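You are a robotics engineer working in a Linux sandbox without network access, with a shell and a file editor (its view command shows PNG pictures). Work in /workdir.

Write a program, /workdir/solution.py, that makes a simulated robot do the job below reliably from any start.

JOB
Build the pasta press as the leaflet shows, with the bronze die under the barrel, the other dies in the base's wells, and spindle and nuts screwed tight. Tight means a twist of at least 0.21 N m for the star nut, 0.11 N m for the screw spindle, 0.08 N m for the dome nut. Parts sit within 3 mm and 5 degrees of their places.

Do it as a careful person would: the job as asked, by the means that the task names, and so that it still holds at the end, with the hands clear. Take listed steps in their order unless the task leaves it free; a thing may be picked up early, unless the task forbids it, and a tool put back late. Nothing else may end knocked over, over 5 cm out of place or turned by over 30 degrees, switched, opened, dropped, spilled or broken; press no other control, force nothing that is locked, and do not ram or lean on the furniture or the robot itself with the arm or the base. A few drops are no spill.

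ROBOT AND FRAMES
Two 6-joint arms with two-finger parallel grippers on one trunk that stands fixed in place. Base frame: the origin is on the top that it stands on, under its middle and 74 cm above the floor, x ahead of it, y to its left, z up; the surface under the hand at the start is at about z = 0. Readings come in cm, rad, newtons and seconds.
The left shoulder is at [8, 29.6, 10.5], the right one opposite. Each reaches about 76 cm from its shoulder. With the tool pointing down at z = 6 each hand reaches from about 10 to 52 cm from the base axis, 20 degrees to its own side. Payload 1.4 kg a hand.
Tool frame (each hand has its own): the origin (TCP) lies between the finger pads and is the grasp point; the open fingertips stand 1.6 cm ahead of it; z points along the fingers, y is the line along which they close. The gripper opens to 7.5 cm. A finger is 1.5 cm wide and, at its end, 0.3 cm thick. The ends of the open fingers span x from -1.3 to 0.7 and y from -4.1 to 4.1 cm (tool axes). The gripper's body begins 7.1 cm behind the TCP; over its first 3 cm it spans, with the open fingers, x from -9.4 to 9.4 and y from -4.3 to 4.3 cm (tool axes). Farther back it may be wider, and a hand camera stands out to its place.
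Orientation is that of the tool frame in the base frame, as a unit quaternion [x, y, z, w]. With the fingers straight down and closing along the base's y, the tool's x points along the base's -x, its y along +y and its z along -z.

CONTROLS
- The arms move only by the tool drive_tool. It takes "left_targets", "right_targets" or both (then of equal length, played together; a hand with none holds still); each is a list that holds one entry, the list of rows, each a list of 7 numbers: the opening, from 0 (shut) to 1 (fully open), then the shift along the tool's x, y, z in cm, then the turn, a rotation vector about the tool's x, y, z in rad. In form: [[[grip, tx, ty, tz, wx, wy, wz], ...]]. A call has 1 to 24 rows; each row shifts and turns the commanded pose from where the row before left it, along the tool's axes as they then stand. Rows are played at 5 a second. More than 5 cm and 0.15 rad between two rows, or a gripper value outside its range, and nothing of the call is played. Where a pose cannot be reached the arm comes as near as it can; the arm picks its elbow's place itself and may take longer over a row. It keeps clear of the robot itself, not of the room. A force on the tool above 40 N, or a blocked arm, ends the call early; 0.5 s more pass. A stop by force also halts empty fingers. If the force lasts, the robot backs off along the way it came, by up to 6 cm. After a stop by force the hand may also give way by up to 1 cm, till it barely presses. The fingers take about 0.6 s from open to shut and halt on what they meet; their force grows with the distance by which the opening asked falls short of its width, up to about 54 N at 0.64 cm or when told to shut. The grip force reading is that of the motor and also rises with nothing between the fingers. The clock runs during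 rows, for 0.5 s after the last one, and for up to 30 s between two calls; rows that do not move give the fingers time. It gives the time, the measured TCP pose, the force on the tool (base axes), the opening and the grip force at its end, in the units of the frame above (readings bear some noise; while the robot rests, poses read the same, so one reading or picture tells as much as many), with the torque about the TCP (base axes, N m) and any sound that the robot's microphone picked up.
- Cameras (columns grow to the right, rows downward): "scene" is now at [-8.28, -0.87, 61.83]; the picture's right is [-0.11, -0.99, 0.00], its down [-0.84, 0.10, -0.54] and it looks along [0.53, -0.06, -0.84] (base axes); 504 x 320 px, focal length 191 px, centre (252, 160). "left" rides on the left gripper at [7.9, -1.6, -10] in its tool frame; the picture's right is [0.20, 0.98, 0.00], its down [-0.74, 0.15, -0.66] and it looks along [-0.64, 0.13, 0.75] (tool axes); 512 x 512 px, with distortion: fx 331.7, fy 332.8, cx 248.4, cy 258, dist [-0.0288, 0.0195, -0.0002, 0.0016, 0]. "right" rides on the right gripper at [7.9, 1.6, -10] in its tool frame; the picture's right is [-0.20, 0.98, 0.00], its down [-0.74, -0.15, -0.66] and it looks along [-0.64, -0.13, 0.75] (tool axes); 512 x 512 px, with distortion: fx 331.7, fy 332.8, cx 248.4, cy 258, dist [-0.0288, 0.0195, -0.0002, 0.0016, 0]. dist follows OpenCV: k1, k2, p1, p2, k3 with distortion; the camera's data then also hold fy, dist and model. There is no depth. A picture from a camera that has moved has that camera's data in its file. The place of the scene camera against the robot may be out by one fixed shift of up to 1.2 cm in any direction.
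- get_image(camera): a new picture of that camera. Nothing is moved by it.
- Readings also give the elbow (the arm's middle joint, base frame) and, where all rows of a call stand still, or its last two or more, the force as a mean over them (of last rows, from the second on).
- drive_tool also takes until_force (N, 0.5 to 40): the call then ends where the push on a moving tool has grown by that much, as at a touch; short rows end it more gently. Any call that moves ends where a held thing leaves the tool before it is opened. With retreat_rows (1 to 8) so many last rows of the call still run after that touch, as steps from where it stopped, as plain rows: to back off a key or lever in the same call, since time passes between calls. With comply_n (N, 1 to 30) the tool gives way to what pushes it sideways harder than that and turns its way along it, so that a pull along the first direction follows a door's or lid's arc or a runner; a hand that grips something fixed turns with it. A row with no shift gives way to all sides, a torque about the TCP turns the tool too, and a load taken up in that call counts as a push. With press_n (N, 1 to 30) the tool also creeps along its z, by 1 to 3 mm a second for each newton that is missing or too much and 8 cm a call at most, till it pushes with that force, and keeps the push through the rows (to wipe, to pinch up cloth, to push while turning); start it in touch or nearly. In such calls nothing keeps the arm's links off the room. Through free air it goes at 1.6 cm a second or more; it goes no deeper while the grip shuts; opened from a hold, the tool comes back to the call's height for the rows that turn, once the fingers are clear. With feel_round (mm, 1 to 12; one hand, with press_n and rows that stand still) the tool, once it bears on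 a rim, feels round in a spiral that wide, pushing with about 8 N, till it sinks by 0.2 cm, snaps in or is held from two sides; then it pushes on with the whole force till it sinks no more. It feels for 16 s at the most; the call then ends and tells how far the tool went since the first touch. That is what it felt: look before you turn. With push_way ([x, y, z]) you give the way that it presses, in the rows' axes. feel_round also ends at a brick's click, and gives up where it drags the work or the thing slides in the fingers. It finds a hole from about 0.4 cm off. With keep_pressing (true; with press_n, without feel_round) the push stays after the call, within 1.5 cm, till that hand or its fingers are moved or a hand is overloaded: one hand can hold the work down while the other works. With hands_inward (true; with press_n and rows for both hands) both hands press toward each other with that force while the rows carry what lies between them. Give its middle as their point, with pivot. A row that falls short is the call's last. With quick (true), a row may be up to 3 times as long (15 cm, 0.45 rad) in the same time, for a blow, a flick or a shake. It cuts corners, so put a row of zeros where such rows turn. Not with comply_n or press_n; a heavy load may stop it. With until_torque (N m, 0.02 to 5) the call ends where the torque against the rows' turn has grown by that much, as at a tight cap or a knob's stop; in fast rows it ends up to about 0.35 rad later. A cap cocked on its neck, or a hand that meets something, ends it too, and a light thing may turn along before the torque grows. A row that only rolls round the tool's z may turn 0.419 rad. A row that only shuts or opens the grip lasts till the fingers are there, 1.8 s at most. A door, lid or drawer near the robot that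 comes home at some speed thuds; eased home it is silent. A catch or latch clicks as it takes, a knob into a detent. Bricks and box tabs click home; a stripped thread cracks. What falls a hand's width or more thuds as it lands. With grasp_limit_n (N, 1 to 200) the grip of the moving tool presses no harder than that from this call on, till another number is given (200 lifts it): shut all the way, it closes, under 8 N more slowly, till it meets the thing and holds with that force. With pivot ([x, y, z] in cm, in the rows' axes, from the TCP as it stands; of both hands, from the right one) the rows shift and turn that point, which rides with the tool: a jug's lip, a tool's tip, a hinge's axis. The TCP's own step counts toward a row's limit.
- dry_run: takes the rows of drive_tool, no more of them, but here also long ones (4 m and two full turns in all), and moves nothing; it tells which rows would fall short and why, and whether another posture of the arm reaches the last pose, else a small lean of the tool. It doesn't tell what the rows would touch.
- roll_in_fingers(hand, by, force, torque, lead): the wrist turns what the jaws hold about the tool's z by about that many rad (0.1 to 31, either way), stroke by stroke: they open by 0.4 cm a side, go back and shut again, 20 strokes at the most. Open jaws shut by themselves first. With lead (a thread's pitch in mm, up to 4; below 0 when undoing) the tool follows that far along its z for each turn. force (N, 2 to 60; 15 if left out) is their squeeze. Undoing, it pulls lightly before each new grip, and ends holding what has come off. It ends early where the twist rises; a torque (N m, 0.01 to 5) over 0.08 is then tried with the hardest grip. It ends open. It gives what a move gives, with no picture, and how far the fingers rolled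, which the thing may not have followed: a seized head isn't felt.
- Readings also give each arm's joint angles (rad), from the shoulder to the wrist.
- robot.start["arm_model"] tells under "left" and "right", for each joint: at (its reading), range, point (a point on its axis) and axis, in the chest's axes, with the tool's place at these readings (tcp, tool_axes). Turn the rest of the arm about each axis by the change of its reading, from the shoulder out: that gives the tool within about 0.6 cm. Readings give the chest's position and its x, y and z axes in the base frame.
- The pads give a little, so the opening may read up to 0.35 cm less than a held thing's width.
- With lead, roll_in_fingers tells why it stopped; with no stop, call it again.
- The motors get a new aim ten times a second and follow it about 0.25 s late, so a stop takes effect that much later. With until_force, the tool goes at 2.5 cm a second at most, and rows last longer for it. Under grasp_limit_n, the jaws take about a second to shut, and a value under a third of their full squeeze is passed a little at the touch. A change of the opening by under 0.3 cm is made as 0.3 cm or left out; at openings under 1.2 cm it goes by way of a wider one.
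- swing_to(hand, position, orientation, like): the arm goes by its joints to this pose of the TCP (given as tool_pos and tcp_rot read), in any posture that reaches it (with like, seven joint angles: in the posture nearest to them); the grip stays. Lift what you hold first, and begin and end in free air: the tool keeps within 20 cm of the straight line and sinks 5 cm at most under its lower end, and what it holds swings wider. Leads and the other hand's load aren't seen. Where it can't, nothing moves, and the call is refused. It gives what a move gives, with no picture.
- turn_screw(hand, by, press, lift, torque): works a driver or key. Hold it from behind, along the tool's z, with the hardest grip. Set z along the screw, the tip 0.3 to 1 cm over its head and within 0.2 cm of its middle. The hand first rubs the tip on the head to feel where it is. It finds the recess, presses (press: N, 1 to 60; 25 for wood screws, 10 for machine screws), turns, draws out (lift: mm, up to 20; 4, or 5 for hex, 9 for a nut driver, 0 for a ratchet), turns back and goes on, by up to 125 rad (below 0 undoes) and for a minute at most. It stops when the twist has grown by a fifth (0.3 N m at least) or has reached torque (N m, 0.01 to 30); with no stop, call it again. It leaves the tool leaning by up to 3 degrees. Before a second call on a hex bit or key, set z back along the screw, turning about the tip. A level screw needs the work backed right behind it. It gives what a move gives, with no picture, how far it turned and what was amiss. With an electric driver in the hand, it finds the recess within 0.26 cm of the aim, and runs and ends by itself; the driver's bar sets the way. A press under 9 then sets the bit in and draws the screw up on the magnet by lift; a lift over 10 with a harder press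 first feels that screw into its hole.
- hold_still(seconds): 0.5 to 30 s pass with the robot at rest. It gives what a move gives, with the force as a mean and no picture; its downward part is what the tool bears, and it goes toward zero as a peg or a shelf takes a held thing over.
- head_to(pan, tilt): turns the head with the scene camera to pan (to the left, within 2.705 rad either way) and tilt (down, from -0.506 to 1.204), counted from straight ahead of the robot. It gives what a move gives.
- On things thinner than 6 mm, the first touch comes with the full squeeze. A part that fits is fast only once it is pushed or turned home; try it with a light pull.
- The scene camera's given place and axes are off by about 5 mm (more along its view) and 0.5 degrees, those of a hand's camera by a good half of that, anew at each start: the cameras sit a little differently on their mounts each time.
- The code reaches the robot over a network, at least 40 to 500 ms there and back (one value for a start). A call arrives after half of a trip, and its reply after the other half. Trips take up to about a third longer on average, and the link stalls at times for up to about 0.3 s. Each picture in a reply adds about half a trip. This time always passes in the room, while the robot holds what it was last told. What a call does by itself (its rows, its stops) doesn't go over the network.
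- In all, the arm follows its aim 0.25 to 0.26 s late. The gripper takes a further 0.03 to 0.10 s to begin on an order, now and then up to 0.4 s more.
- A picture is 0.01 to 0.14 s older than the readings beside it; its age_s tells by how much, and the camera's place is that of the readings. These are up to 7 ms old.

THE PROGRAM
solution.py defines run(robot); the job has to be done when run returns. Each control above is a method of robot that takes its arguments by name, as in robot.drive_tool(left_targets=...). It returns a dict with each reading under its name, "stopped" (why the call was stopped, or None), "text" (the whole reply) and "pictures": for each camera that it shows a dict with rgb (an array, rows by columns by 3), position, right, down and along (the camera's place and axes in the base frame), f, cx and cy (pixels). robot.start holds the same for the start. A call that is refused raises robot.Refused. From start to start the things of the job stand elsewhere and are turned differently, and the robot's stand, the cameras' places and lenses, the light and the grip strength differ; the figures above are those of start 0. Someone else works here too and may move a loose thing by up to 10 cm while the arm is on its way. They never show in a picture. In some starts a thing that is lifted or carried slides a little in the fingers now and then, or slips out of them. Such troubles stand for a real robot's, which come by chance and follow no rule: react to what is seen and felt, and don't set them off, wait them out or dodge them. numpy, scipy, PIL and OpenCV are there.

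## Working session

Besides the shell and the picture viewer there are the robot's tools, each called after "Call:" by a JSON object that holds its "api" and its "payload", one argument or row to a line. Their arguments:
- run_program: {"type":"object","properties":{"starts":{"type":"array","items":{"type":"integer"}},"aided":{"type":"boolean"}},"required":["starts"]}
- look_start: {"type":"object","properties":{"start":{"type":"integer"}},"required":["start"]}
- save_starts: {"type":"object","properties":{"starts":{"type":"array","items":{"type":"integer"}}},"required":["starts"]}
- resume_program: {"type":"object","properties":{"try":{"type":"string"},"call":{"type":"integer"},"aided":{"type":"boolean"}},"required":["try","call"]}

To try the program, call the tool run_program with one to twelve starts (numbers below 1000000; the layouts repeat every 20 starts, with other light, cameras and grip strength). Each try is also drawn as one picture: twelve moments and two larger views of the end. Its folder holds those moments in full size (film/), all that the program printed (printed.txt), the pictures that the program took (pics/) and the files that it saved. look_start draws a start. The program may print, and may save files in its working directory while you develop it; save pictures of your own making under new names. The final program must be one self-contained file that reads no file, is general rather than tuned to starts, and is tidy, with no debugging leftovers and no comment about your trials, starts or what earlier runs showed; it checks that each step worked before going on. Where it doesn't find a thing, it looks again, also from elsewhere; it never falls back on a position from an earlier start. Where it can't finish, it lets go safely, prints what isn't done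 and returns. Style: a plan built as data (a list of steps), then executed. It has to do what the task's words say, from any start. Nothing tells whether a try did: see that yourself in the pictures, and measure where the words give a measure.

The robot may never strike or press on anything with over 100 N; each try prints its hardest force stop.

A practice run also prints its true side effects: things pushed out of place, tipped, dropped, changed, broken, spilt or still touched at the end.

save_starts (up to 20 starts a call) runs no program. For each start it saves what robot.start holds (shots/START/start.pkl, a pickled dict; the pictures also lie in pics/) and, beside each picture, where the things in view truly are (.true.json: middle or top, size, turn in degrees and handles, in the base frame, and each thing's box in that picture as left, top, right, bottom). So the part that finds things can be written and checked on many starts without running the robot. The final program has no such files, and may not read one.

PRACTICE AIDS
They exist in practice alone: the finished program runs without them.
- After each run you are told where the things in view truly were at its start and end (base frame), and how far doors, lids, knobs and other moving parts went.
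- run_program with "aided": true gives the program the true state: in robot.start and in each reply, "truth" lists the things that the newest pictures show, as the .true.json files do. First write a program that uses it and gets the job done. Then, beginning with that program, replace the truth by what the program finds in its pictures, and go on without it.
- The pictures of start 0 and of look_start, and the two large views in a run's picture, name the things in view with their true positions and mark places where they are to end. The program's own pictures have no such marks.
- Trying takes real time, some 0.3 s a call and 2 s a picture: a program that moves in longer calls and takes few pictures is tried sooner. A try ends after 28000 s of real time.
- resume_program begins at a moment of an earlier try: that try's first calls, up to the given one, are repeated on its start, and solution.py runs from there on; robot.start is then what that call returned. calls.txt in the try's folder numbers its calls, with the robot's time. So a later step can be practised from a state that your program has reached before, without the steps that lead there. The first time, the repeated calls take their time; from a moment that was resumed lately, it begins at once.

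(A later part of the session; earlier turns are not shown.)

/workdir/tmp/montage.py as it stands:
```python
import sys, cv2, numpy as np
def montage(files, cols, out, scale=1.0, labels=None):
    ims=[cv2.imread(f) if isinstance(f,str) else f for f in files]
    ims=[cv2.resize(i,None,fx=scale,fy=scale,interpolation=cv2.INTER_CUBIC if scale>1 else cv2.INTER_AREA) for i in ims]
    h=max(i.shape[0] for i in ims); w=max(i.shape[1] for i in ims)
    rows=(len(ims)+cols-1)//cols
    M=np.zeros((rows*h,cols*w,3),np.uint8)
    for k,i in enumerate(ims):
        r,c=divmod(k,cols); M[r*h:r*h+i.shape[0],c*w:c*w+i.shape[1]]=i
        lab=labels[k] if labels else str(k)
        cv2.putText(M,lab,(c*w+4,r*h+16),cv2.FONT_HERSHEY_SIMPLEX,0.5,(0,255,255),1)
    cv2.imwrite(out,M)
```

View /workdir/tmp/m0.png

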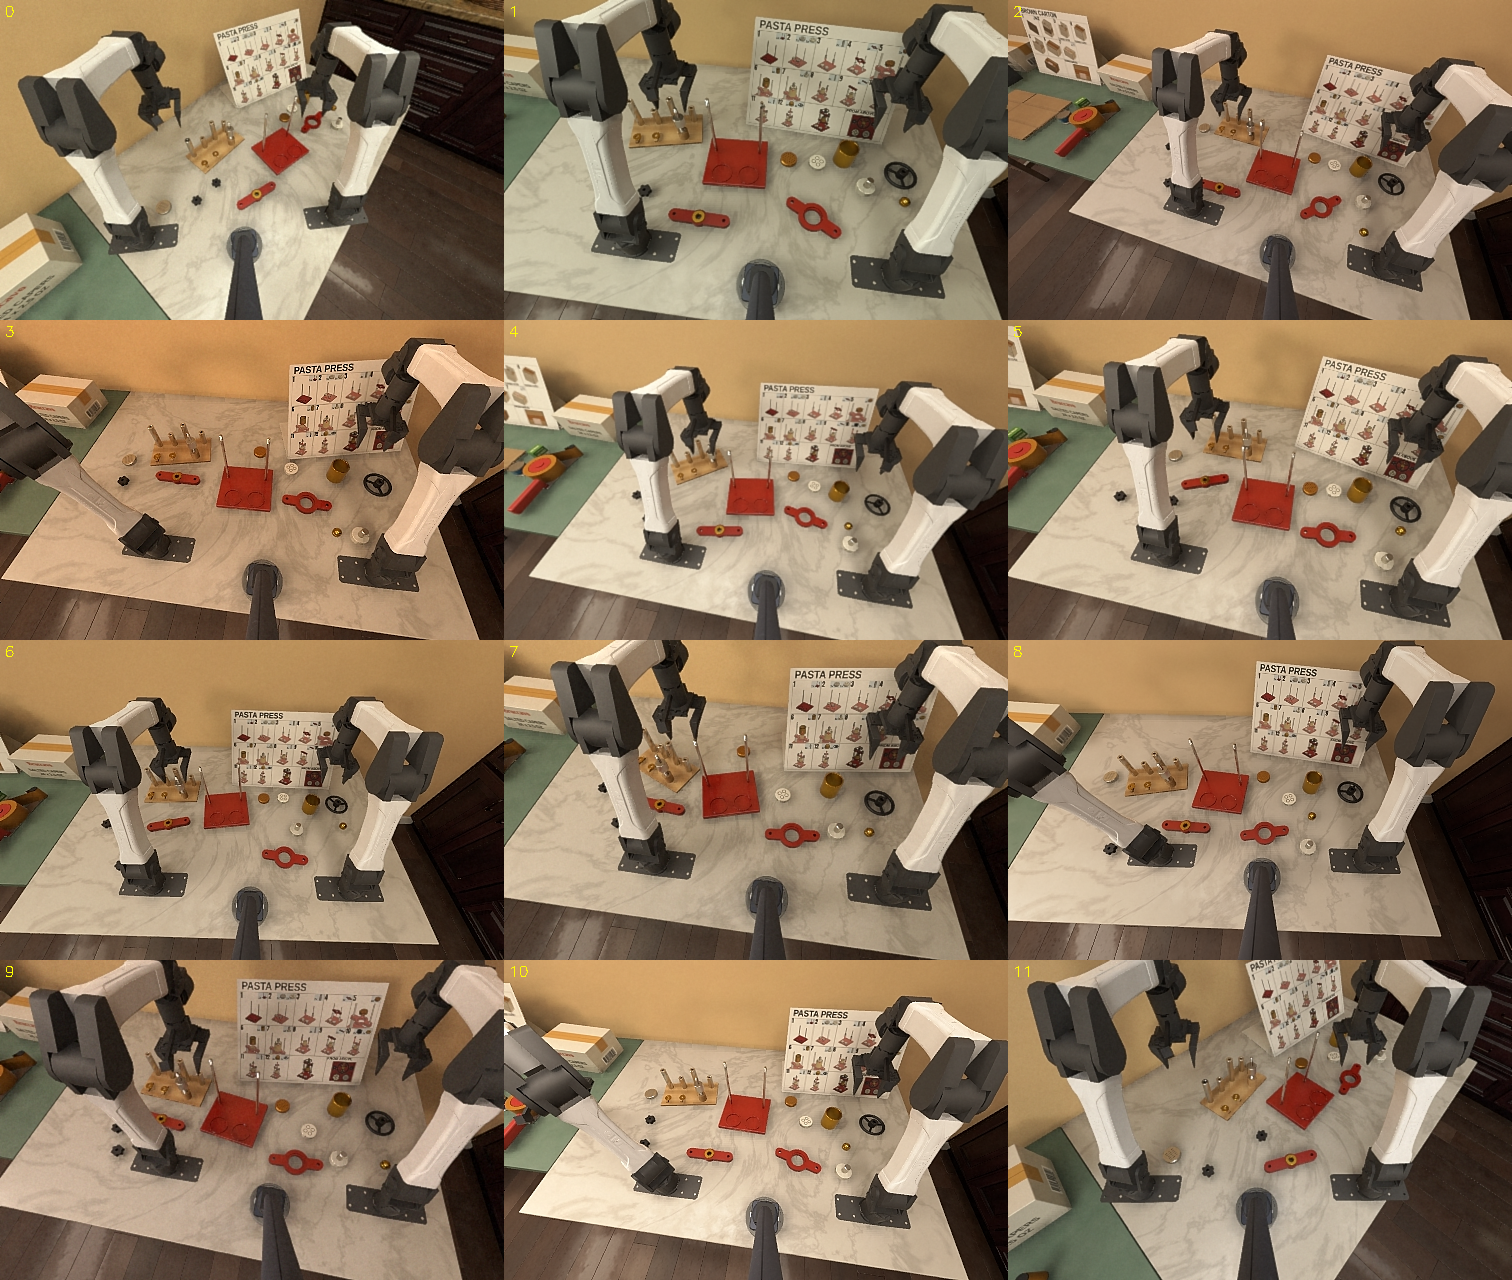

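View /workdir/tmp/m1.png

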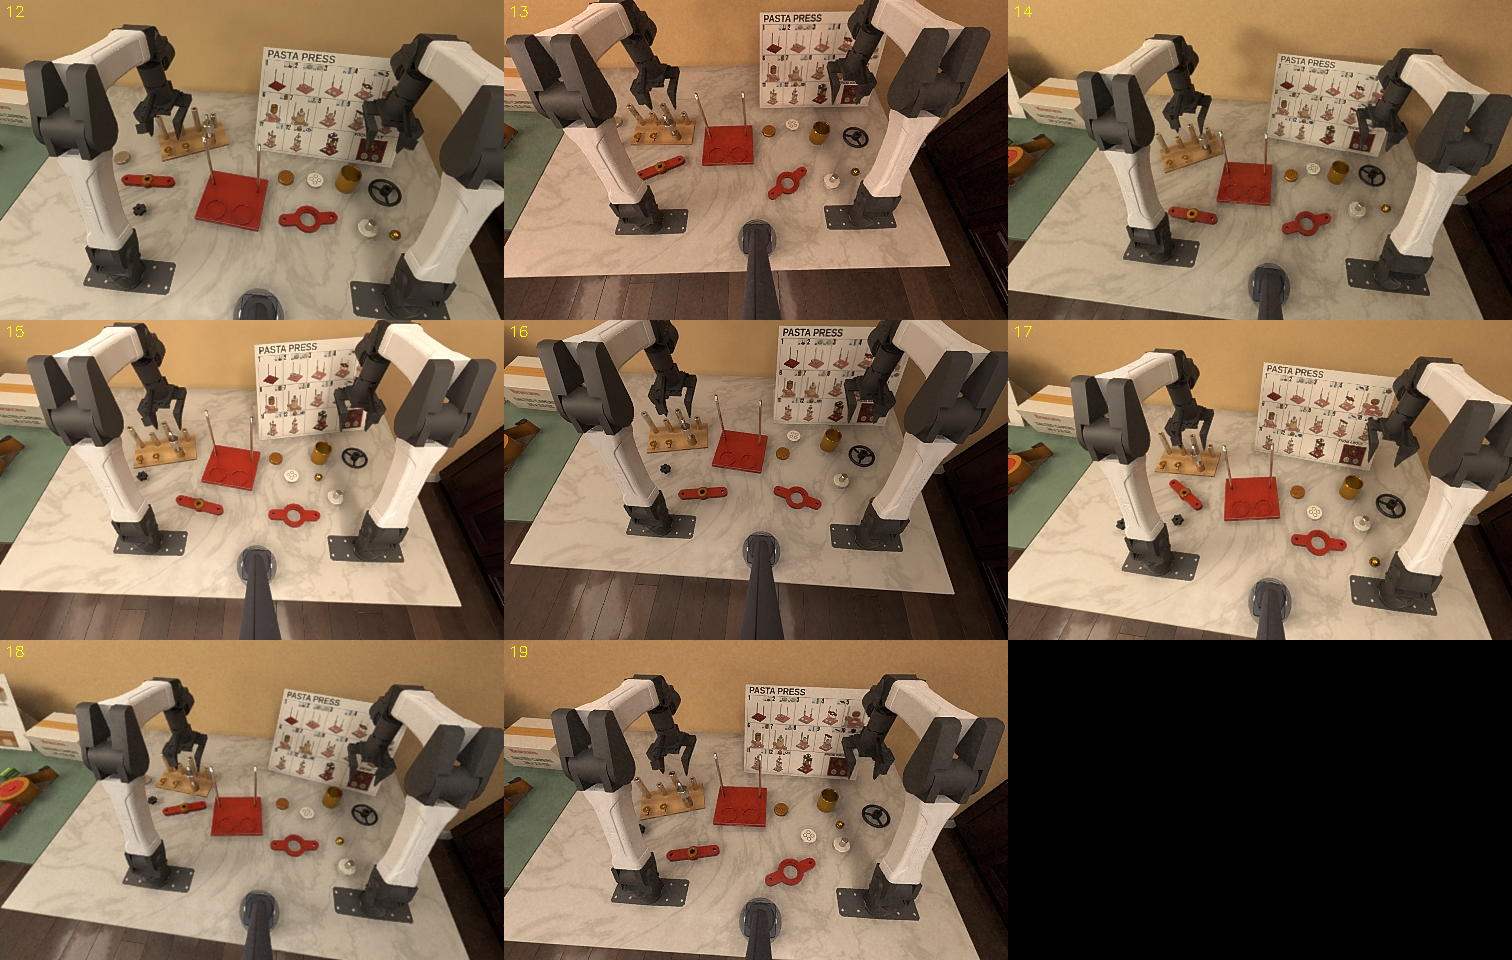

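View /workdir/tmp/a.png

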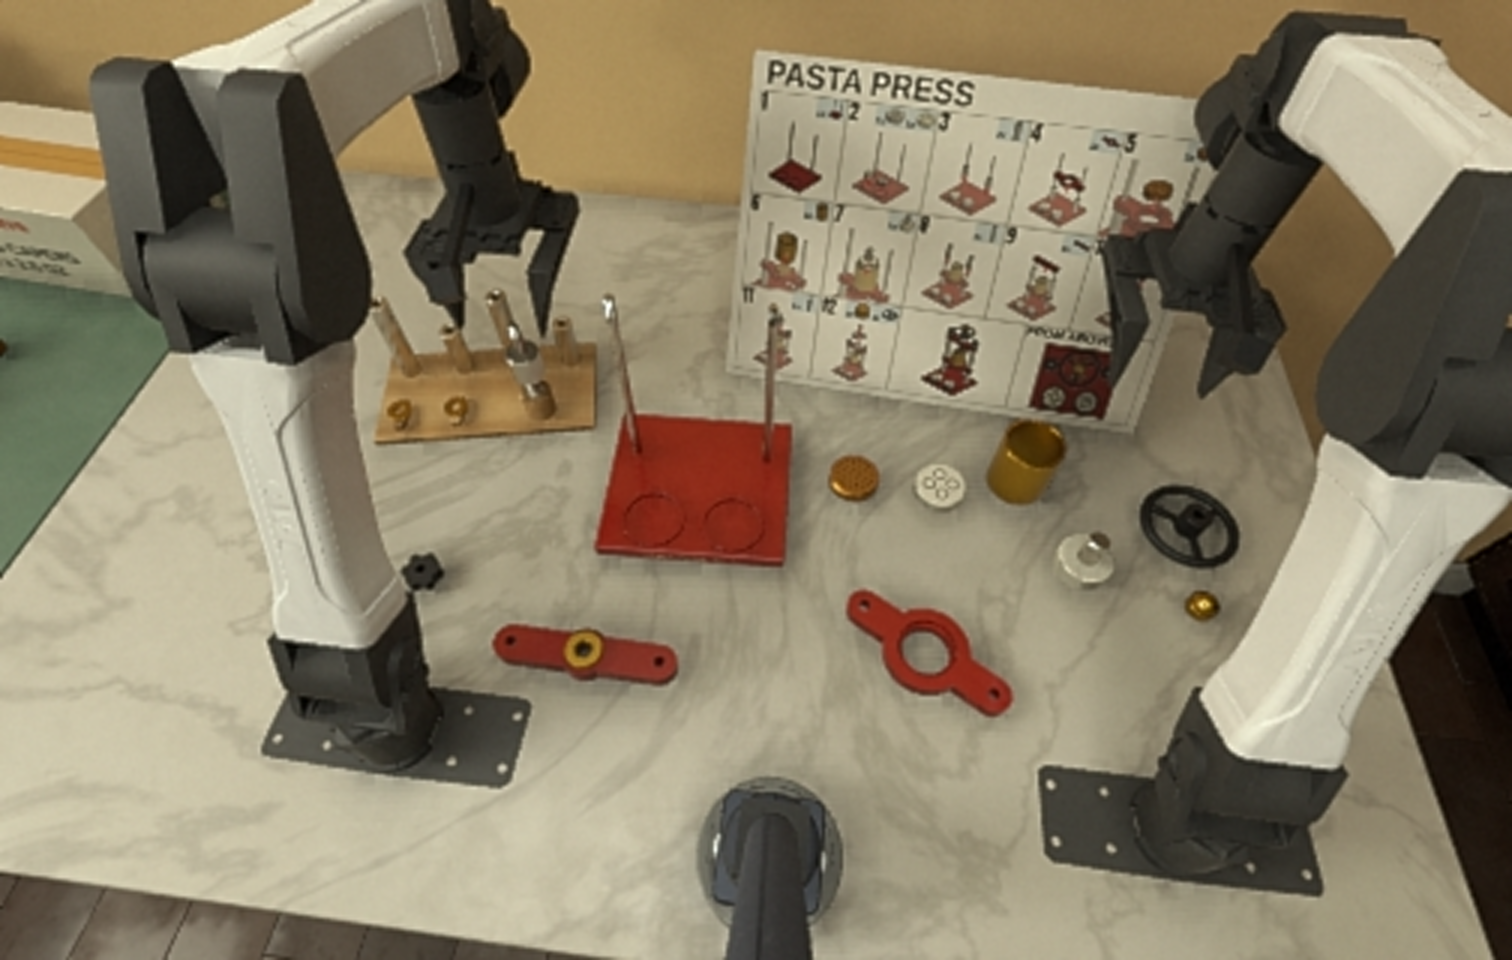

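```bash
cd /workdir; python3 -c "
import json,glob,pickle
for s in range(20):
    T={}
    for c in ['scene','left','right']:
        for t in json.load(open(f'shots/{s}/pics/000_{c}.true.json'))['things']:
            T[(t['name'],tuple(t['centre']))]=t
    d=pickle.load(open(f'shots/{s}/start.pkl','rb'))
    print('==',s,'L',d['left_tool_pos'],'R',d['right_tool_pos'],'f',d['pictures']['scene']['f'],d['pictures']['left']['f'],d['pictures']['right']['f'], d['head pan, tilt'])
    print('   '+'; '.join(f\"{t['name']} {t['centre'][0]},{t['centre'][1]} y{t['yaw']:.0f}\" for t in T.values()))
sz={}
for s in range(20):
    for t in json.load(open(f'shots/{s}/pics/000_scene.true.json'))['things']:
        sz.setdefault(t['name'],set()).add((tuple(t['size']),tuple(t['foot_top_z']), tuple(k for k in t if k not in ('name','centre','size','yaw','tilt','foot_top_z','box'))))
for k,v in sz.items(): print(k,v)
"
```

```text
== 0 L [38.83, 22.12, 13.65] R [39.82, -29.44, 12.47] f 190.8 331.7 331.7 [-0.113, 1.005]
   press base 33.1,-17.1 y-59; short pillar 38.2,12.0 y-48; long pillar 34.5,16.1 y-48; brass washer 29.9,11.9 y-48; short pillar 45.5,3.8 y-48; long pillar 41.8,7.9 y-48; die plate 46.2,-34.2 y-50; crosshead bar 15.5,-5.6 y-63; bronze die 50.2,-22.6 y-54; white die 55.1,-27.1 y-45; steel die 15.0,25.2 y-28; brass barrel 60.3,-33.7 y-41; nylon piston 43.0,-43.8 y-56; hand wheel 67.8,-43.2 y-41; star nut 21.6,7.8 y-68; star nut 15.8,14.4 y-77
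== 1 L [39.79, 29.36, 11.72] R [39.84, -29.41, 12.45] f 255.1 331.7 331.7 [0.12, 0.981]
   press base 31.0,10.1 y-87; short pillar 42.7,36.8 y-77; long pillar 41.5,42.2 y-77; brass washer 35.5,40.8 y-77; short pillar 45.2,26.1 y-77; long pillar 43.9,31.4 y-77; brass washer 36.7,35.4 y-77; die plate 17.4,-11.3 y-121; crosshead bar 13.4,16.6 y-91; bronze die 34.0,-4.5 y-110; white die 34.0,-12.7 y-85; brass barrel 36.3,-20.2 y-91; nylon piston 27.4,-25.3 y-108; hand wheel 33.0,-35.9 y-86; star nut 18.8,32.4 y-78; screw spindle 38.2,27.4 y-77
== 2 L [39.79, 29.4, 11.77] R [39.85, -29.39, 12.48] f 190.3 331.7 331.7 [0.288, 0.97]
   press base 27.5,7.8 y-92; short pillar 46.8,28.8 y-93; long pillar 47.1,34.3 y-93; brass washer 40.9,34.6 y-93; short pillar 46.3,17.9 y-93; long pillar 46.5,23.3 y-93; brass washer 40.6,29.1 y-93; die plate 18.3,-10.8 y-50; crosshead bar 14.8,24.3 y-90; bronze die 37.8,-6.0 y-77; white die 36.4,-13.7 y-96; steel die 39.7,42.4 y-66; brass barrel 36.9,-22.3 y-95; nylon piston 24.0,-24.0 y-105; hand wheel 34.6,-34.1 y-88; star nut 11.4,42.4 y-117
== 3 L [19.36, 62.86, 11.36] R [39.75, -29.41, 12.63] f 212.6 331.7 331.7 [0.117, 0.997]
   press base 27.6,7.8 y-89; short pillar 43.6,37.2 y-79; long pillar 42.5,42.6 y-79; short pillar 45.8,26.4 y-78; long pillar 44.7,31.8 y-78; die plate 24.4,-11.8 y-94; crosshead bar 28.8,31.4 y-92; bronze die 43.5,4.7 y-78; white die 37.0,-6.7 y-98; steel die 34.5,51.4 y-59; brass barrel 36.0,-21.7 y-96; nylon piston 15.3,-26.6 y-76; hand wheel 34.0,-35.3 y-80; star nut 25.3,49.1 y-118; screw spindle 38.9,27.8 y-77; dome nut 15.8,-20.4 y-82
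== 4 L [39.82, 29.42, 11.21] R [39.83, -29.42, 12.51] f 193.8 331.7 331.7 [0.155, 0.942]
   press base 30.0,9.5 y-82; short pillar 42.5,37.9 y-54; long pillar 39.2,42.3 y-54; brass washer 34.2,38.6 y-54; short pillar 49.0,29.0 y-54; long pillar 45.7,33.4 y-54; brass washer 37.5,34.2 y-54; die plate 24.8,-10.5 y-106; crosshead bar 15.0,17.3 y-81; bronze die 42.1,-5.7 y-82; white die 38.3,-13.7 y-71; brass barrel 35.8,-22.0 y-79; nylon piston 17.4,-24.5 y-102; hand wheel 34.2,-36.4 y-72; star nut 23.3,51.2 y-105; screw spindle 42.1,27.4 y-54
== 5 L [39.72, 29.39, 11.76] R [39.77, -29.5, 12.5] f 230.1 331.7 331.7 [0.197, 0.949]
   press base 26.2,7.6 y-90; short pillar 51.6,25.2 y-92; long pillar 51.8,30.7 y-92; brass washer 45.6,30.8 y-92; short pillar 51.3,14.2 y-92; long pillar 51.5,19.7 y-92; brass washer 45.4,25.3 y-92; die plate 19.6,-11.6 y-85; crosshead bar 30.3,28.0 y-68; bronze die 34.2,-5.7 y-82; white die 34.8,-13.1 y-90; steel die 39.2,42.2 y-64; brass barrel 34.8,-20.2 y-83; nylon piston 14.8,-25.9 y-97; hand wheel 32.4,-34.5 y-89; star nut 21.2,35.4 y-61
== 6 L [39.83, 29.43, 11.27] R [39.89, -29.42, 12.48] f 188.4 331.7 331.7 [0.031, 0.929]
   press base 33.9,10.4 y-82; short pillar 46.3,36.8 y-88; long pillar 46.1,42.3 y-88; brass washer 39.9,42.1 y-88; short pillar 46.7,25.8 y-88; long pillar 46.5,31.3 y-88; brass washer 40.1,36.6 y-88; die plate 15.2,-11.2 y-98; crosshead bar 26.8,31.1 y-76; bronze die 39.9,-4.6 y-94; white die 40.2,-12.6 y-51; steel die 38.6,51.5 y-84; brass barrel 35.6,-22.6 y-95; nylon piston 25.4,-16.3 y-60; hand wheel 37.8,-34.1 y-114; star nut 11.2,42.1 y-67
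== 7 L [39.83, 29.34, 13.4] R [39.8, -29.46, 12.49] f 229.0 331.7 331.7 [0.119, 1.018]
   press base 29.5,14.4 y-75; short pillar 42.0,39.5 y-116; long pillar 44.4,44.5 y-116; brass washer 38.8,47.2 y-116; short pillar 37.1,29.6 y-116; long pillar 39.5,34.6 y-116; brass washer 36.4,42.3 y-116; die plate 17.9,-5.5 y-86; crosshead bar 22.6,34.5 y-97; bronze die 47.7,12.9 y-83; white die 30.9,-2.1 y-102; brass barrel 34.7,-16.6 y-81; nylon piston 20.3,-17.7 y-82; hand wheel 31.9,-31.7 y-81; star nut 15.5,44.8 y-115; star nut 26.6,54.5 y-98
== 8 L [18.99, 62.86, 12.31] R [39.72, -29.43, 12.62] f 202.7 331.7 331.7 [0.037, 1.049]
   press base 28.5,14.8 y-97; short pillar 36.0,42.3 y-80; long pillar 35.0,47.7 y-80; brass washer 28.9,46.6 y-80; short pillar 37.8,31.4 y-80; long pillar 36.9,36.9 y-80; brass washer 29.8,41.2 y-80; die plate 13.6,-0.5 y-81; crosshead bar 14.9,24.5 y-93; bronze die 35.2,0.3 y-72; white die 26.0,-8.6 y-116; steel die 33.5,56.4 y-97; brass barrel 31.4,-16.6 y-87; nylon piston 9.3,-13.5 y-77; hand wheel 29.7,-30.3 y-66; star nut 7.0,45.6 y-60
== 9 L [30.51, 29.44, 13.12] R [39.74, -29.41, 12.52] f 222.6 331.7 331.7 [0.164, 1.065]
   press base 23.9,14.0 y-100; short pillar 36.3,39.0 y-95; long pillar 36.8,44.5 y-95; brass washer 30.6,45.0 y-95; short pillar 35.4,28.0 y-95; long pillar 35.9,33.5 y-95; brass washer 30.1,39.5 y-95; die plate 12.9,-5.9 y-88; crosshead bar 19.0,36.2 y-98; bronze die 31.1,-0.1 y-91; white die 23.4,-9.0 y-74; brass barrel 33.0,-17.4 y-72; nylon piston 15.9,-17.8 y-92; hand wheel 30.3,-30.8 y-99; star nut 14.1,48.4 y-104; star nut 7.1,44.9 y-115
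== 10 L [20.84, 62.17, 11.17] R [39.78, -29.48, 12.51] f 199.3 331.7 331.7 [0.11, 0.991]
   press base 34.7,10.6 y-93; short pillar 44.6,37.5 y-81; long pillar 43.7,42.9 y-81; short pillar 46.3,26.6 y-81; long pillar 45.5,32.1 y-80; die plate 18.4,-9.0 y-109; crosshead bar 16.5,19.6 y-90; bronze die 42.8,-6.1 y-101; white die 33.7,-11.8 y-100; steel die 39.5,49.9 y-90; brass barrel 34.8,-20.1 y-87; nylon piston 16.3,-23.0 y-111; hand wheel 35.8,-35.6 y-113; star nut 17.4,42.4 y-125; star nut 27.1,44.5 y-87; screw spindle 39.5,28.3 y-82
== 11 L [38.78, 22.0, 12.12] R [39.86, -29.43, 12.42] f 224.1 331.7 331.7 [-0.007, 1.037]
   press base 34.2,-14.4 y-42; short pillar 38.1,11.5 y-36; long pillar 33.6,14.7 y-36; brass washer 30.0,9.7 y-36; short pillar 47.0,5.1 y-36; long pillar 42.5,8.3 y-36; brass washer 34.4,6.5 y-36; die plate 43.1,-32.8 y-33; crosshead bar 13.0,-9.5 y-74; bronze die 50.4,-16.6 y-47; white die 53.4,-29.0 y-26; steel die 15.0,23.6 y-43; brass barrel 62.2,-31.6 y-31; nylon piston 53.3,-45.5 y-44; hand wheel 69.0,-40.4 y-66; star nut 20.7,-1.6 y-81
== 12 L [39.76, 29.4, 11.76] R [39.77, -29.45, 12.52] f 253.8 331.7 331.7 [0.093, 0.902]
   press base 27.3,9.0 y-96; short pillar 50.0,29.3 y-65; long pillar 47.7,34.3 y-65; brass washer 42.1,31.7 y-65; short pillar 54.6,19.3 y-65; long pillar 52.3,24.3 y-65; brass washer 44.4,26.7 y-65; die plate 23.3,-11.1 y-81; crosshead bar 30.8,34.3 y-88; bronze die 35.8,-5.3 y-101; white die 35.5,-13.6 y-99; steel die 38.4,45.4 y-96; brass barrel 35.2,-22.2 y-117; nylon piston 21.8,-25.8 y-75; hand wheel 33.7,-33.0 y-90; star nut 21.5,33.2 y-91
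== 13 L [39.72, 29.39, 11.67] R [39.77, -29.37, 12.46] f 201.6 331.7 331.7 [-0.014, 1.075]
   press base 31.3,9.1 y-89; short pillar 41.3,35.4 y-91; long pillar 41.4,40.9 y-91; brass washer 35.2,40.9 y-91; short pillar 41.2,24.4 y-91; long pillar 41.3,29.9 y-91; brass washer 35.1,35.4 y-91; die plate 16.8,-10.0 y-53; crosshead bar 23.0,30.5 y-65; bronze die 36.9,-5.2 y-91; white die 39.4,-13.9 y-122; steel die 42.4,51.5 y-64; brass barrel 33.8,-22.3 y-85; nylon piston 16.8,-23.6 y-106; hand wheel 33.7,-35.9 y-76; screw spindle 34.7,27.2 y-91
== 14 L [39.73, 29.45, 13.7] R [39.79, -29.44, 12.59] f 217.2 331.7 331.7 [0.098, 0.915]
   press base 29.8,10.0 y-89; short pillar 42.7,36.5 y-59; long pillar 39.9,41.2 y-59; brass washer 34.6,38.0 y-59; short pillar 48.4,27.1 y-59; long pillar 45.5,31.8 y-59; brass washer 37.4,33.3 y-59; die plate 17.7,-9.9 y-69; crosshead bar 16.6,24.3 y-95; bronze die 34.4,-5.1 y-71; white die 37.8,-12.6 y-77; brass barrel 35.4,-20.2 y-86; nylon piston 23.5,-25.2 y-79; hand wheel 37.5,-32.7 y-99; screw spindle 41.3,26.1 y-59; dome nut 25.2,-34.4 y-89
== 15 L [39.74, 29.33, 11.73] R [39.89, -29.4, 12.44] f 214.2 331.7 331.7 [0.04, 1.035]
   press base 31.9,9.0 y-100; short pillar 41.1,36.9 y-78; long pillar 39.9,42.2 y-78; brass washer 33.9,40.9 y-78; short pillar 43.4,26.1 y-78; long pillar 42.2,31.5 y-78; brass washer 35.0,35.6 y-78; die plate 15.0,-10.9 y-90; crosshead bar 17.5,17.8 y-104; bronze die 36.0,-6.0 y-102; white die 28.8,-11.0 y-99; brass barrel 36.8,-21.1 y-111; nylon piston 21.0,-23.8 y-61; hand wheel 37.2,-33.6 y-104; star nut 27.0,38.2 y-65; screw spindle 36.4,27.5 y-78
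== 16 L [39.69, 29.4, 11.73] R [39.8, -29.45, 12.46] f 206.5 331.7 331.7 [0.052, 1.089]
   press base 33.6,8.8 y-96; short pillar 41.3,35.7 y-80; long pillar 40.3,41.2 y-80; brass washer 34.2,40.1 y-80; short pillar 43.1,24.9 y-80; long pillar 42.2,30.3 y-80; brass washer 35.2,34.7 y-80; die plate 17.0,-10.5 y-109; crosshead bar 16.7,19.2 y-83; bronze die 33.4,-6.0 y-78; white die 41.2,-10.0 y-62; brass barrel 38.1,-22.3 y-114; nylon piston 23.4,-24.6 y-109; hand wheel 34.2,-33.5 y-113; star nut 24.6,33.3 y-113; screw spindle 36.3,26.6 y-80
== 17 L [39.48, 29.41, 11.88] R [39.8, -29.39, 12.46] f 224.4 331.7 331.7 [0.134, 0.927]
   press base 29.2,8.9 y-80; short pillar 45.0,36.8 y-89; long pillar 44.9,42.3 y-89; brass washer 38.7,42.2 y-89; short pillar 45.3,25.8 y-89; long pillar 45.1,31.3 y-89; brass washer 38.8,36.7 y-89; die plate 17.0,-12.1 y-90; crosshead bar 27.7,30.4 y-124; bronze die 33.4,-5.8 y-83; white die 26.3,-11.1 y-79; brass barrel 35.7,-22.3 y-90; nylon piston 24.0,-24.7 y-69; hand wheel 32.2,-35.0 y-80; star nut 18.3,29.4 y-74; star nut 14.9,45.1 y-105
== 18 L [39.71, 29.4, 11.69] R [39.77, -29.44, 12.46] f 205.7 331.7 331.7 [0.124, 0.937]
   press base 29.1,10.5 y-82; short pillar 46.4,35.9 y-97; long pillar 47.1,41.3 y-97; brass washer 40.9,42.0 y-97; short pillar 45.2,24.9 y-97; long pillar 45.8,30.4 y-97; brass washer 40.3,36.6 y-97; die plate 20.3,-9.2 y-83; crosshead bar 29.7,29.7 y-70; bronze die 36.2,-4.9 y-85; white die 33.0,-13.5 y-115; steel die 41.0,49.9 y-121; brass barrel 39.4,-22.2 y-86; nylon piston 15.0,-24.4 y-94; hand wheel 35.1,-33.7 y-87; star nut 31.5,42.4 y-100
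== 19 L [39.79, 29.42, 11.66] R [39.76, -29.49, 12.46] f 219.3 331.7 331.7 [0.063, 0.937]
   press base 34.6,8.0 y-90; short pillar 38.3,35.8 y-74; long pillar 36.8,41.0 y-74; brass washer 30.9,39.3 y-74; short pillar 41.4,25.2 y-74; long pillar 39.9,30.5 y-74; brass washer 32.4,34.1 y-74; die plate 13.0,-7.9 y-65; crosshead bar 17.0,20.6 y-79; bronze die 33.8,-5.5 y-83; white die 24.2,-13.8 y-91; brass barrel 36.5,-20.7 y-91; nylon piston 21.4,-23.2 y-116; hand wheel 32.9,-36.7 y-75; star nut 23.6,39.3 y-54; screw spindle 34.3,26.1 y-74
press base {((17.0, 15.5, 21.6), (0.0, 21.6), ())}
short pillar {((2.0, 2.0, 5.5), (0.8, 6.3), ())}
long pillar {((2.0, 2.0, 9.5), (0.8, 10.3), ())}
brass washer {((2.4, 2.4, 0.4), (1.6, 2.0), ())}
die plate {((15.4, 7.1, 1.4), (0.0, 1.4), ())}
crosshead bar {((15.4, 3.9, 2.1), (0.0, 2.1), ())}
bronze die {((4.8, 4.8, 1.4), (0.0, 1.4), ())}
white die {((4.8, 4.8, 1.4), (0.0, 1.4), ())}
steel die {((4.8, 4.8, 1.4), (0.0, 1.4), ())}
brass barrel {((5.7, 5.7, 6.2), (0.0, 6.2), ())}
nylon piston {((4.8, 4.8, 5.0), (0.0, 5.0), ())}
hand wheel {((9.0, 9.0, 2.4), (0.0, 2.4), ())}
star nut {((3.3, 2.9, 2.0), (0.0, 2.0), ())}
screw spindle {((3.2, 3.2, 11.9), (0.8, 12.7), ())}
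dome nut {((2.6, 2.6, 2.0), (0.0, 2.1), ())}
```

```bash
cd /workdir; python3 -c "
import pickle,numpy as np
d=pickle.load(open('shots/1/start.pkl','rb'))
p=d['pictures']['scene']
def ray(u,v): return p['along']+p['right']*(u-p['cx'])/p['f']+p['down']*(v-p['cy'])/p['f']
for u,v in [(727/3,372/3),(1135/3,432/3)]:
    r=ray(u,v); print(p['position']-r*p['position'][2]/r[2])
"
cat > solution.py <<'E'
import numpy as np, time, cv2
from scipy.spatial.transform import Rotation as Rot

def show(r, tag):
    print(tag, '|', r['text'].replace('\n', ' ; '), '| pics', list(r.get('pictures', {})), '| keys', [k for k in r])

def run(robot):
    D = Rot.from_quat([0, 1, 0, 0])
    def pose(yaw, pitch):
        return (Rot.from_euler('z', yaw, degrees=True) * Rot.from_euler('y', -pitch, degrees=True) * D)
    r = robot.drive_tool(right_targets=[[[1, 0, 0, -4, 0, 0, 0]] * 3])
    show(r, 'up')
    r = robot.drive_tool(right_targets=[[[1, 0, 0, 0, 0, 0, 0]] * 2])
    show(r, 'still')
    for i, (p, yaw, pitch) in enumerate([((36, -20, 22), 10, 45), ((38, -20, 16), 10, 45), ((38, -20, 9), 10, 45), ((38, -8, 22), 10, 45), ((38, -8, 16), 10, 45), ((38, -8, 10), 10, 45), ((36, -14, 26), 10, 45)]):
        try:
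            r = robot.swing_to(hand='right', position=list(p), orientation=list(pose(yaw, pitch).as_quat()))
            show(r, 'swing')
        except robot.Refused as e:
            print('refused', e)
        r = robot.get_image(camera='right')
        show(r, 'img')
    r = robot.dry_run(right_targets=[[[1, 0, 0, 30, 0, 0, 0], [1, 0, 0, 30, 0, 0, 0]]])
    show(r, 'dry')
E
```

```text
[46.72108665 10.7522844   0.        ]
[ 4.36686063e+01 -3.16542732e+01  7.10542736e-15]
```

Call:
{"api": "run_program", "payload": {
  "starts": [1],
  "aided": true
}}

```text
start 1: the program ran to its end; ended at 14 s after 17 calls; force stops 0; side effects: none; picture: runs/003_start1/film.png
truly, at the start (base frame, cm): press base middle [31.0, 10.1, 10.8], turned -87.0 degrees; short pillar middle [42.7, 36.8, 3.6], turned -77.0 degrees; long pillar middle [41.5, 42.2, 5.6], turned -77.0 degrees; brass washer middle [35.5, 40.8, 1.8], turned -77.0 degrees; short pillar middle [45.2, 26.1, 3.6], turned -77.0 degrees; long pillar middle [43.9, 31.4, 5.6], turned -77.0 degrees; brass washer middle [36.7, 35.4, 1.8], turned -77.0 degrees; die plate middle [17.4, -11.3, 0.7], turned -121.0 degrees; crosshead bar middle [13.4, 16.6, 1.1], turned -91.0 degrees; bronze die middle [34.0, -4.5, 0.7], turned -110.0 degrees; white die middle [34.0, -12.7, 0.7], turned -85.0 degrees; brass barrel middle [36.3, -20.2, 3.1], turned -91.0 degrees; nylon piston middle [27.4, -25.3, 2.5], turned -108.0 degrees; hand wheel middle [33.0, -35.9, 1.2], turned -86.0 degrees; star nut middle [18.8, 32.4, 1.0], turned -78.0 degrees; screw spindle middle [38.2, 27.4, 6.8], turned -77.0 degrees
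truly, at the end (base frame, cm): press base middle [31.0, 10.1, 10.8], turned -87.0 degrees; short pillar middle [42.7, 36.8, 3.6], turned -77.0 degrees; long pillar middle [41.5, 42.2, 5.6], turned -77.0 degrees; brass washer middle [35.5, 40.8, 1.8], turned -77.0 degrees; short pillar middle [45.2, 26.1, 3.6], turned -77.0 degrees; long pillar middle [43.9, 31.4, 5.6], turned -77.0 degrees; brass washer middle [36.7, 35.4, 1.8], turned -77.0 degrees; die plate middle [17.4, -11.3, 0.7], turned -121.0 degrees; crosshead bar middle [13.4, 16.6, 1.1], turned -91.0 degrees; bronze die middle [34.0, -4.5, 0.7], turned -110.0 degrees; white die middle [34.0, -12.7, 0.7], turned -85.0 degrees; brass barrel middle [36.3, -20.2, 3.1], turned -91.0 degrees; nylon piston middle [27.4, -25.3, 2.5], turned -108.0 degrees; hand wheel middle [33.0, -35.9, 1.2], turned -86.0 degrees; star nut middle [18.8, 32.4, 1.0], turned -78.0 degrees; screw spindle middle [38.2, 27.4, 6.8], turned -77.0 degrees
.33, 1.381, 1.56, 0.016] ; left_elbow: [19.0, 29.79, 34.49] ; right_tool_pos: [37.27, -8.44, 10.11] ; right_tcp_rot: [-0.088, 0.927, 0.027, 0.365] ; right_force: [-1.1, 0.3, 1.6] ; right_wrist_torque: [-0.05, 0.06, 0.01] ; right_grip_width: 7.49 ; right_grip_force: 0.1 ; right_joint angles: [0.717, -0.01, 0.0, 2.054, 0.428, 1.934, 0.4] ; right_elbow: [7.3, -28.9, 36.9] ; chest position: [0.01, 0.01, 10.5] ; chest axes: [[1.0, 0.0, 0.0], [0.0, 1.0, 0.0], [0.0, 0.0, 1.0]] ; head pan, tilt: [0.12, 0.981] | pics [] | keys ['stopped', 'text', 't', 'left_tool_pos', 'left_tcp_rot', 'left_force', 'left_wrist_torque', 'left_grip_width', 'left_grip_force', 'left_joint angles', 'left_elbow', 'right_tool_pos', 'right_tcp_rot', 'right_force', 'right_wrist_torque', 'right_grip_width', 'right_grip_force',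 'right_joint angles', 'right_elbow', 'chest position', 'chest axes', 'head pan, tilt', 'truth', 'pictures']
img | taken | pics ['right'] | keys ['stopped', 'text', 'taken', 'truth', 'pictures']
swing | t: 13.4 ; left_tool_pos: [39.8, 29.32, 11.72] ; left_tcp_rot: [-0.001, 1.0, -0.005, 0.0] ; left_force: [0.3, 0.0, 0.1] ; left_wrist_torque: [0.0, 0.0, -0.01] ; left_grip_width: 7.49 ; left_grip_force: 0.0 ; left_joint angles: [0.012, 0.431, 0.0, 1.33, 1.381, 1.56, 0.016] ; left_elbow: [19.0, 29.79, 34.49] ; right_tool_pos: [37.34, -13.19, 27.78] ; right_tcp_rot: [-0.06, 0.9, 0.054, 0.428] ; right_force: [-2.7, -1.7, -1.0] ; right_wrist_torque: [0.1, -0.09, -0.05] ; right_grip_width: 7.49 ; right_grip_force: 0.0 ; right_joint angles: [0.599, -0.182, 0.0, 1.583, 0.892, 1.885, 0.325] ; right_elbow: [3.69, -31.62, 36.49] ; chest position: [0.01, 0.01, 10.5] ; chest axes: [[1.0, 0.0, 0.0001], [0.0, 1.0, 0.0], [-0.0001, 0.0, 1.0]] ; head pan, tilt: [0.12, 0.981] | pics [] | keys ['stopped', 'text', 't', 'left_tool_pos', 'left_tcp_rot', 'left_force', 'left_wrist_torque', 'left_grip_width', 'left_grip_force', 'left_joint angles', 'left_elbow', 'right_tool_pos', 'right_tcp_rot', 'right_force', 'right_wrist_torque', 'right_grip_width', 'right_grip_force', 'right_joint angles', 'right_elbow', 'chest position', 'chest axes', 'head pan, tilt', 'truth', 'pictures']
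img | taken | pics ['right'] | keys ['stopped', 'text', 'taken', 'truth', 'pictures']
dry | right hand would fall short: row 2 (row 2: the arm is stretched; short by 11.6 cm and 0.0 rad; no clear posture reaches the last pose from here) | pics [] | keys ['stopped', 'text', 'right hand would fall short', 'truth', 'pictures']
```

```bash
cd /workdir; ls -R runs/003_start1; cut -c1-1500 runs/003_start1/printed.txt | head -8; cat runs/003_start1/calls.txt; python3 -c "
import sys,glob; sys.path.insert(0,'tmp')
from montage import *
fs=sorted(glob.glob('runs/003_start1/pics/*right.png'))
montage([cv2.imread(f)[::-1,::-1].copy() for f in fs],4,'tmp/m0.png',labels=[f[-14:] for f in fs])
"
```

```text
runs/003_start1:
calls.txt
film
film.png
pics
printed.txt
solution.py

runs/003_start1/film:
00_0s.png
01_0s.png
02_5s.png
03_5s.png
04_5s.png
05_5s.png
06_10s.png
07_10s.png
08_10s.png
09_10s.png
10_14s.png
11_14s.png

runs/003_start1/pics:
000_left.json
000_left.png
000_right.json
000_right.png
000_scene.json
000_scene.png
004_right.json
004_right.png
007_right.json
007_right.png
009_right.json
009_right.png
011_right.json
011_right.png
013_right.json
013_right.png
016_right.json
016_right.png
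018_right.json
018_right.png
up | t: 0.9 ; left_tool_pos: [39.8, 29.33, 11.72] ; left_tcp_rot: [-0.002, 1.0, -0.005, 0.0] ; left_force: [0.1, -0.4, -0.5] ; left_wrist_torque: [-0.01, -0.02, 0.0] ; left_grip_width: 7.49 ; left_grip_force: 0.0 ; left_joint angles: [0.012, 0.431, 0.0, 1.33, 1.381, 1.56, 0.016] ; left_elbow: [19.0, 29.79, 34.49] ; right_tool_pos: [40.26, -29.39, 15.16] ; right_tcp_rot: [0.001, 1.0, 0.007, 0.013] ; right_force: [-5.8, -0.3, -2.0] ; right_wrist_torque: [-0.02, -0.08, 0.0] ; right_grip_width: 7.49 ; right_grip_force: 0.0 ; right_joint angles: [0.01, 0.443, 0.0, 1.171, 1.503, 1.557, 0.012] ; right_elbow: [19.3, -29.9, 34.42] ; right hand out of reach, approached as far as the arm can: row 1 (row 1: joint 4 at its end (1 is at the shoulder); short by 1.5 cm and 0.0 rad) ; right joints allow a turn about the tool's z of: [2.094, -2.094] ; chest position: [0.01, 0.01, 10.5] ; chest axes: [[1.0, 0.0, 0.0], [0.0, 1.0, 0.0], [0.0, 0.0, 1.0]] ; head pan, tilt: [0.12, 0.981] | pics [] | keys ['stopped', 'text', 't', 'left_tool_pos', 'left_tcp_rot', 'left_force', 'left_wrist_torque', 'left_grip_width', 'left_grip_force', 'left_joint angles', 'left_elbow', 'right_tool_pos', 'right_tcp_rot', 'right_force', 'right_wrist_torque', 'right_grip_width', 'right_grip_force', 'right_joint angles', 'right_elbow', 'right hand out of reach, approached as far as the arm can', "right joints allow a turn about the tool's z of", 'chest position', 'chest axes', 'head pan, tilt', 'truth', 'pictures']
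still | t: 2.1 ; left_tool_pos: [39.8, 29.33, 11.72] ; left_tcp_rot: [-0.002, 1.0, -0.005, 0.0] ; left_force: [0.2, 0.1, -0.3] ; left_mean force: [-0.14, -0.17, -0.15] ; left_wrist_torque: [-0.04, 0.0, -0.01] ; left_grip_width: 7.49 ; left_grip_force: 0.0 ; left_joint angles: [0.012, 0.431, 0.0, 1.33, 1.381, 1.56, 0.016] ; left_elbow: [19.0, 29.79, 34.49] ; right_tool_pos: [39.76, -29.36, 15.25] ; right_tcp_rot: [0.001, 1.0, 0.007, 0.003] ; right_force: [-6.6, -0.4, -3.3] ; right_mean force: [-5.86, -0.01, -2.85] ; right_wrist_torque: [-0.01, -0.06, 0.04] ; right_grip_width: 7.49 ; right_grip_force: 0.1 ; right_joint angles: [0.01, 0.443, 0.0, 1.169, 1.524, 1.557, 0.012] ; right_elbow: [19.3, -29.9, 34.42] ; right joints allow a turn about the tool's z of: [2.094, -2.094] ; chest position: [0.01, 0.01, 10.5] ; chest axes: [[1.0, 0.0, 0.0], [0.0, 1.0, 0.0], [0.0, 0.0, 1.0]] ; head pan, tilt: [0.12, 0.981] | pics [] | keys ['stopped', 'text', 't', 'left_tool_pos', 'left_tcp_rot', 'left_force', 'left_mean force', 'left_wrist_torque', 'left_grip_width', 'left_grip_force', 'left_joint angles', 'left_elbow', 'right_tool_pos', 'right_tcp_rot', 'right_force', 'right_mean force', 'right_wrist_torque', 'right_grip_width', 'right_grip_force', 'right_joint angles', 'right_elbow', "right joints allow a turn about the tool's z of", 'chest position', 'chest axes', 'head pan, tilt', 'truth', 'pictures']
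swing | t: 3.6 ; left_tool_pos: [39.8, 29.32, 11.72] ; left_tcp_rot: [-0.001, 1.0, -0.005, 0.0] ; left_force: [-0.2, 0.4, -0.8] ; left_wrist_torque: [0.02, 0.0, -0.02] ; left_grip_width: 7.49 ; left_grip_force: 0.2 ; left_joint angles: [0.012, 0.431, 0.0, 1.33, 1.381, 1.56, 0.016] ; left_elbow: [19.0, 29.79, 34.49] ; right_tool_pos: [35.02, -20.2, 21.81] ; right_tcp_rot: [-0.094, 0.929, 0.035, 0.357] ; right_force: [0.8, -0.2, 2.9] ; right_wrist_torque: [-0.06, 0.16, 0.07] ; right_grip_width: 7.49 ; right_grip_force: 0.1 ; right_joint angles: [0.37, -0.318, 0.0, 1.845, 0.89, 1.684, 0.126] ; right_elbow: [0.21, -32.29, 35.61] ; chest position: [0.01, 0.01, 10.5] ; chest axes: [[1.0, 0.0, 0.0], [0.0, 1.0, 0.0], [0.0, 0.0, 1.0]] ; head pan, tilt: [0.12, 0.981] | pics [] | keys ['stopped', 'text', 't', 'left_tool_pos', 'left_tcp_rot', 'left_force', 'left_wrist_torque', 'left_grip_width', 'left_grip_force', 'left_joint angles', 'left_elbow', 'right_tool_pos', 'right_tcp_rot', 'right_force', 'right_wrist_torque', 'right_grip_width', 'right_grip_force', 'right_joint angles', 'right_elbow', 'chest position', 'chest axes', 'head pan, tilt', 'truth', 'pictures']
img | taken | pics ['right'] | keys ['stopped', 'text', 'taken', 'truth', 'pictures']
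swing | t: 5.1 ; left_tool_pos: [39.8, 29.33, 11.72] ; left_tcp_rot: [-0.002, 1.0, -0.005, 0.0] ; left_force: [-0.2, -0.3, 0.7] ; left_wrist_torque: [-0.02, 0.03, -0.01] ; left_grip_width: 7.49 ; left_grip_force: 0.0 ; left_joint angles: [0.012, 0.431, 0.0, 1.33, 1.381, 1.56, 0.016] ; left_elbow: [19.0, 29.79, 34.49] ; right_tool_pos: [36.94, -20.23, 15.84] ; right_tcp_rot: [-0.081, 0.93, 0.03, 0.359] ; right_force: [0.3, 0.4, 1.1] ; right_wrist_torque: [0.01, 0.12, -0.05] ; right_grip_width: 7.49 ; right_grip_force: 0.0 ; right_joint angles: [0.351, -0.288, 0.0, 2.066, 0.634, 1.693, 0.131] ; right_elbow: [0.79, -31.91, 35.8] ; chest position: [0.01, 0.01, 10.5] ; chest axes: [[1.0, 0.0, 0.0], [0.0, 1.0, 0.0], [0.0, 0.0, 1.0]] ; head pan, tilt: [0.12, 0.981] | pics [] | keys ['stopped', 'text', 't', 'left_tool_pos', 'left_tcp_rot', 'left_force', 'left_wrist_torque', 'left_grip_width', 'left_grip_force', 'left_joint angles', 'left_elbow', 'right_tool_pos', 'right_tcp_rot', 'right_force', 'right_wrist_torque', 'right_grip_width', 'right_grip_force', 'right_joint angles', 'right_elbow', 'chest position', 'chest axes', 'head pan, tilt', 'truth', 'pictures']
img | taken | pics ['right'] | keys ['stopped', 'text', 'taken', 'truth', 'pictures']
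swing | t: 6.7 ; left_tool_pos: [39.8, 29.33, 11.72] ; left_tcp_rot: [-0.002, 1.0, -0.005, 0.0] ; left_force: [0.2, -0.7, 0.2] ; left_wrist_torque: [0.0, -0.02, -0.01] ; left_grip_width: 7.49 ; left_grip_force: 0.1 ; left_joint angles: [0.012, 0.431, 0.0, 1.33, 1.381, 1.56, 0.016] ; left_elbow: [19.0, 29.79, 34.49] ; right_tool_pos: [36.94, -20.27, 8.74] ; right_tcp_rot: [-0.081, 0.931, 0.028, 0.356] ; right_force: [0.4, 1.2, 1.3] ; right_wrist_torque: [-0.01, 0.03, -0.04] ; right_grip_width: 7.49 ; right_grip_force: 0.1 ; right_joint angles: [0.351, -0.25, 0.0, 2.32, 0.353, 1.693, 0.131] ; right_elbow: [1.8, -31.58, 36.11] ; chest position: [0.01, 0.01, 10.5] ; chest axes: [[1.0, 0.0, 0.0], [0.0, 1.0, 0.0], [0.0, 0.0, 1.0]] ; head pan, tilt: [0.12, 0.981] | pics [] | keys ['stopped', 'text', 't', 'left_tool_pos', 'left_tcp_rot', 'left_force', 'left_wrist_torque', 'left_grip_width', 'left_grip_force', 'left_joint angles', 'left_elbow', 'right_tool_pos', 'right_tcp_rot', 'right_force', 'right_wrist_torque', 'right_grip_width', 'right_grip_force', 'right_joint angles', 'right_elbow', 'chest position', 'chest axes', 'head pan, tilt', 'truth', 'pictures']
img | taken | pics ['right'] | keys ['stopped', 'text', 'taken', 'truth', 'pictures']
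1 0.9 s drive_tool
2 2.1 s drive_tool
3 3.6 s swing_to
4 3.8 s get_image
5 5.1 s swing_to
6 5.4 s get_image
7 6.7 s swing_to
8 6.9 s get_image
9 8.5 s swing_to
10 8.8 s get_image
11 10.1 s swing_to
12 10.4 s get_image
13 11.6 s swing_to
14 11.9 s get_image
15 13.4 s swing_to
16 13.6 s get_image
17 14.1 s dry_run
```

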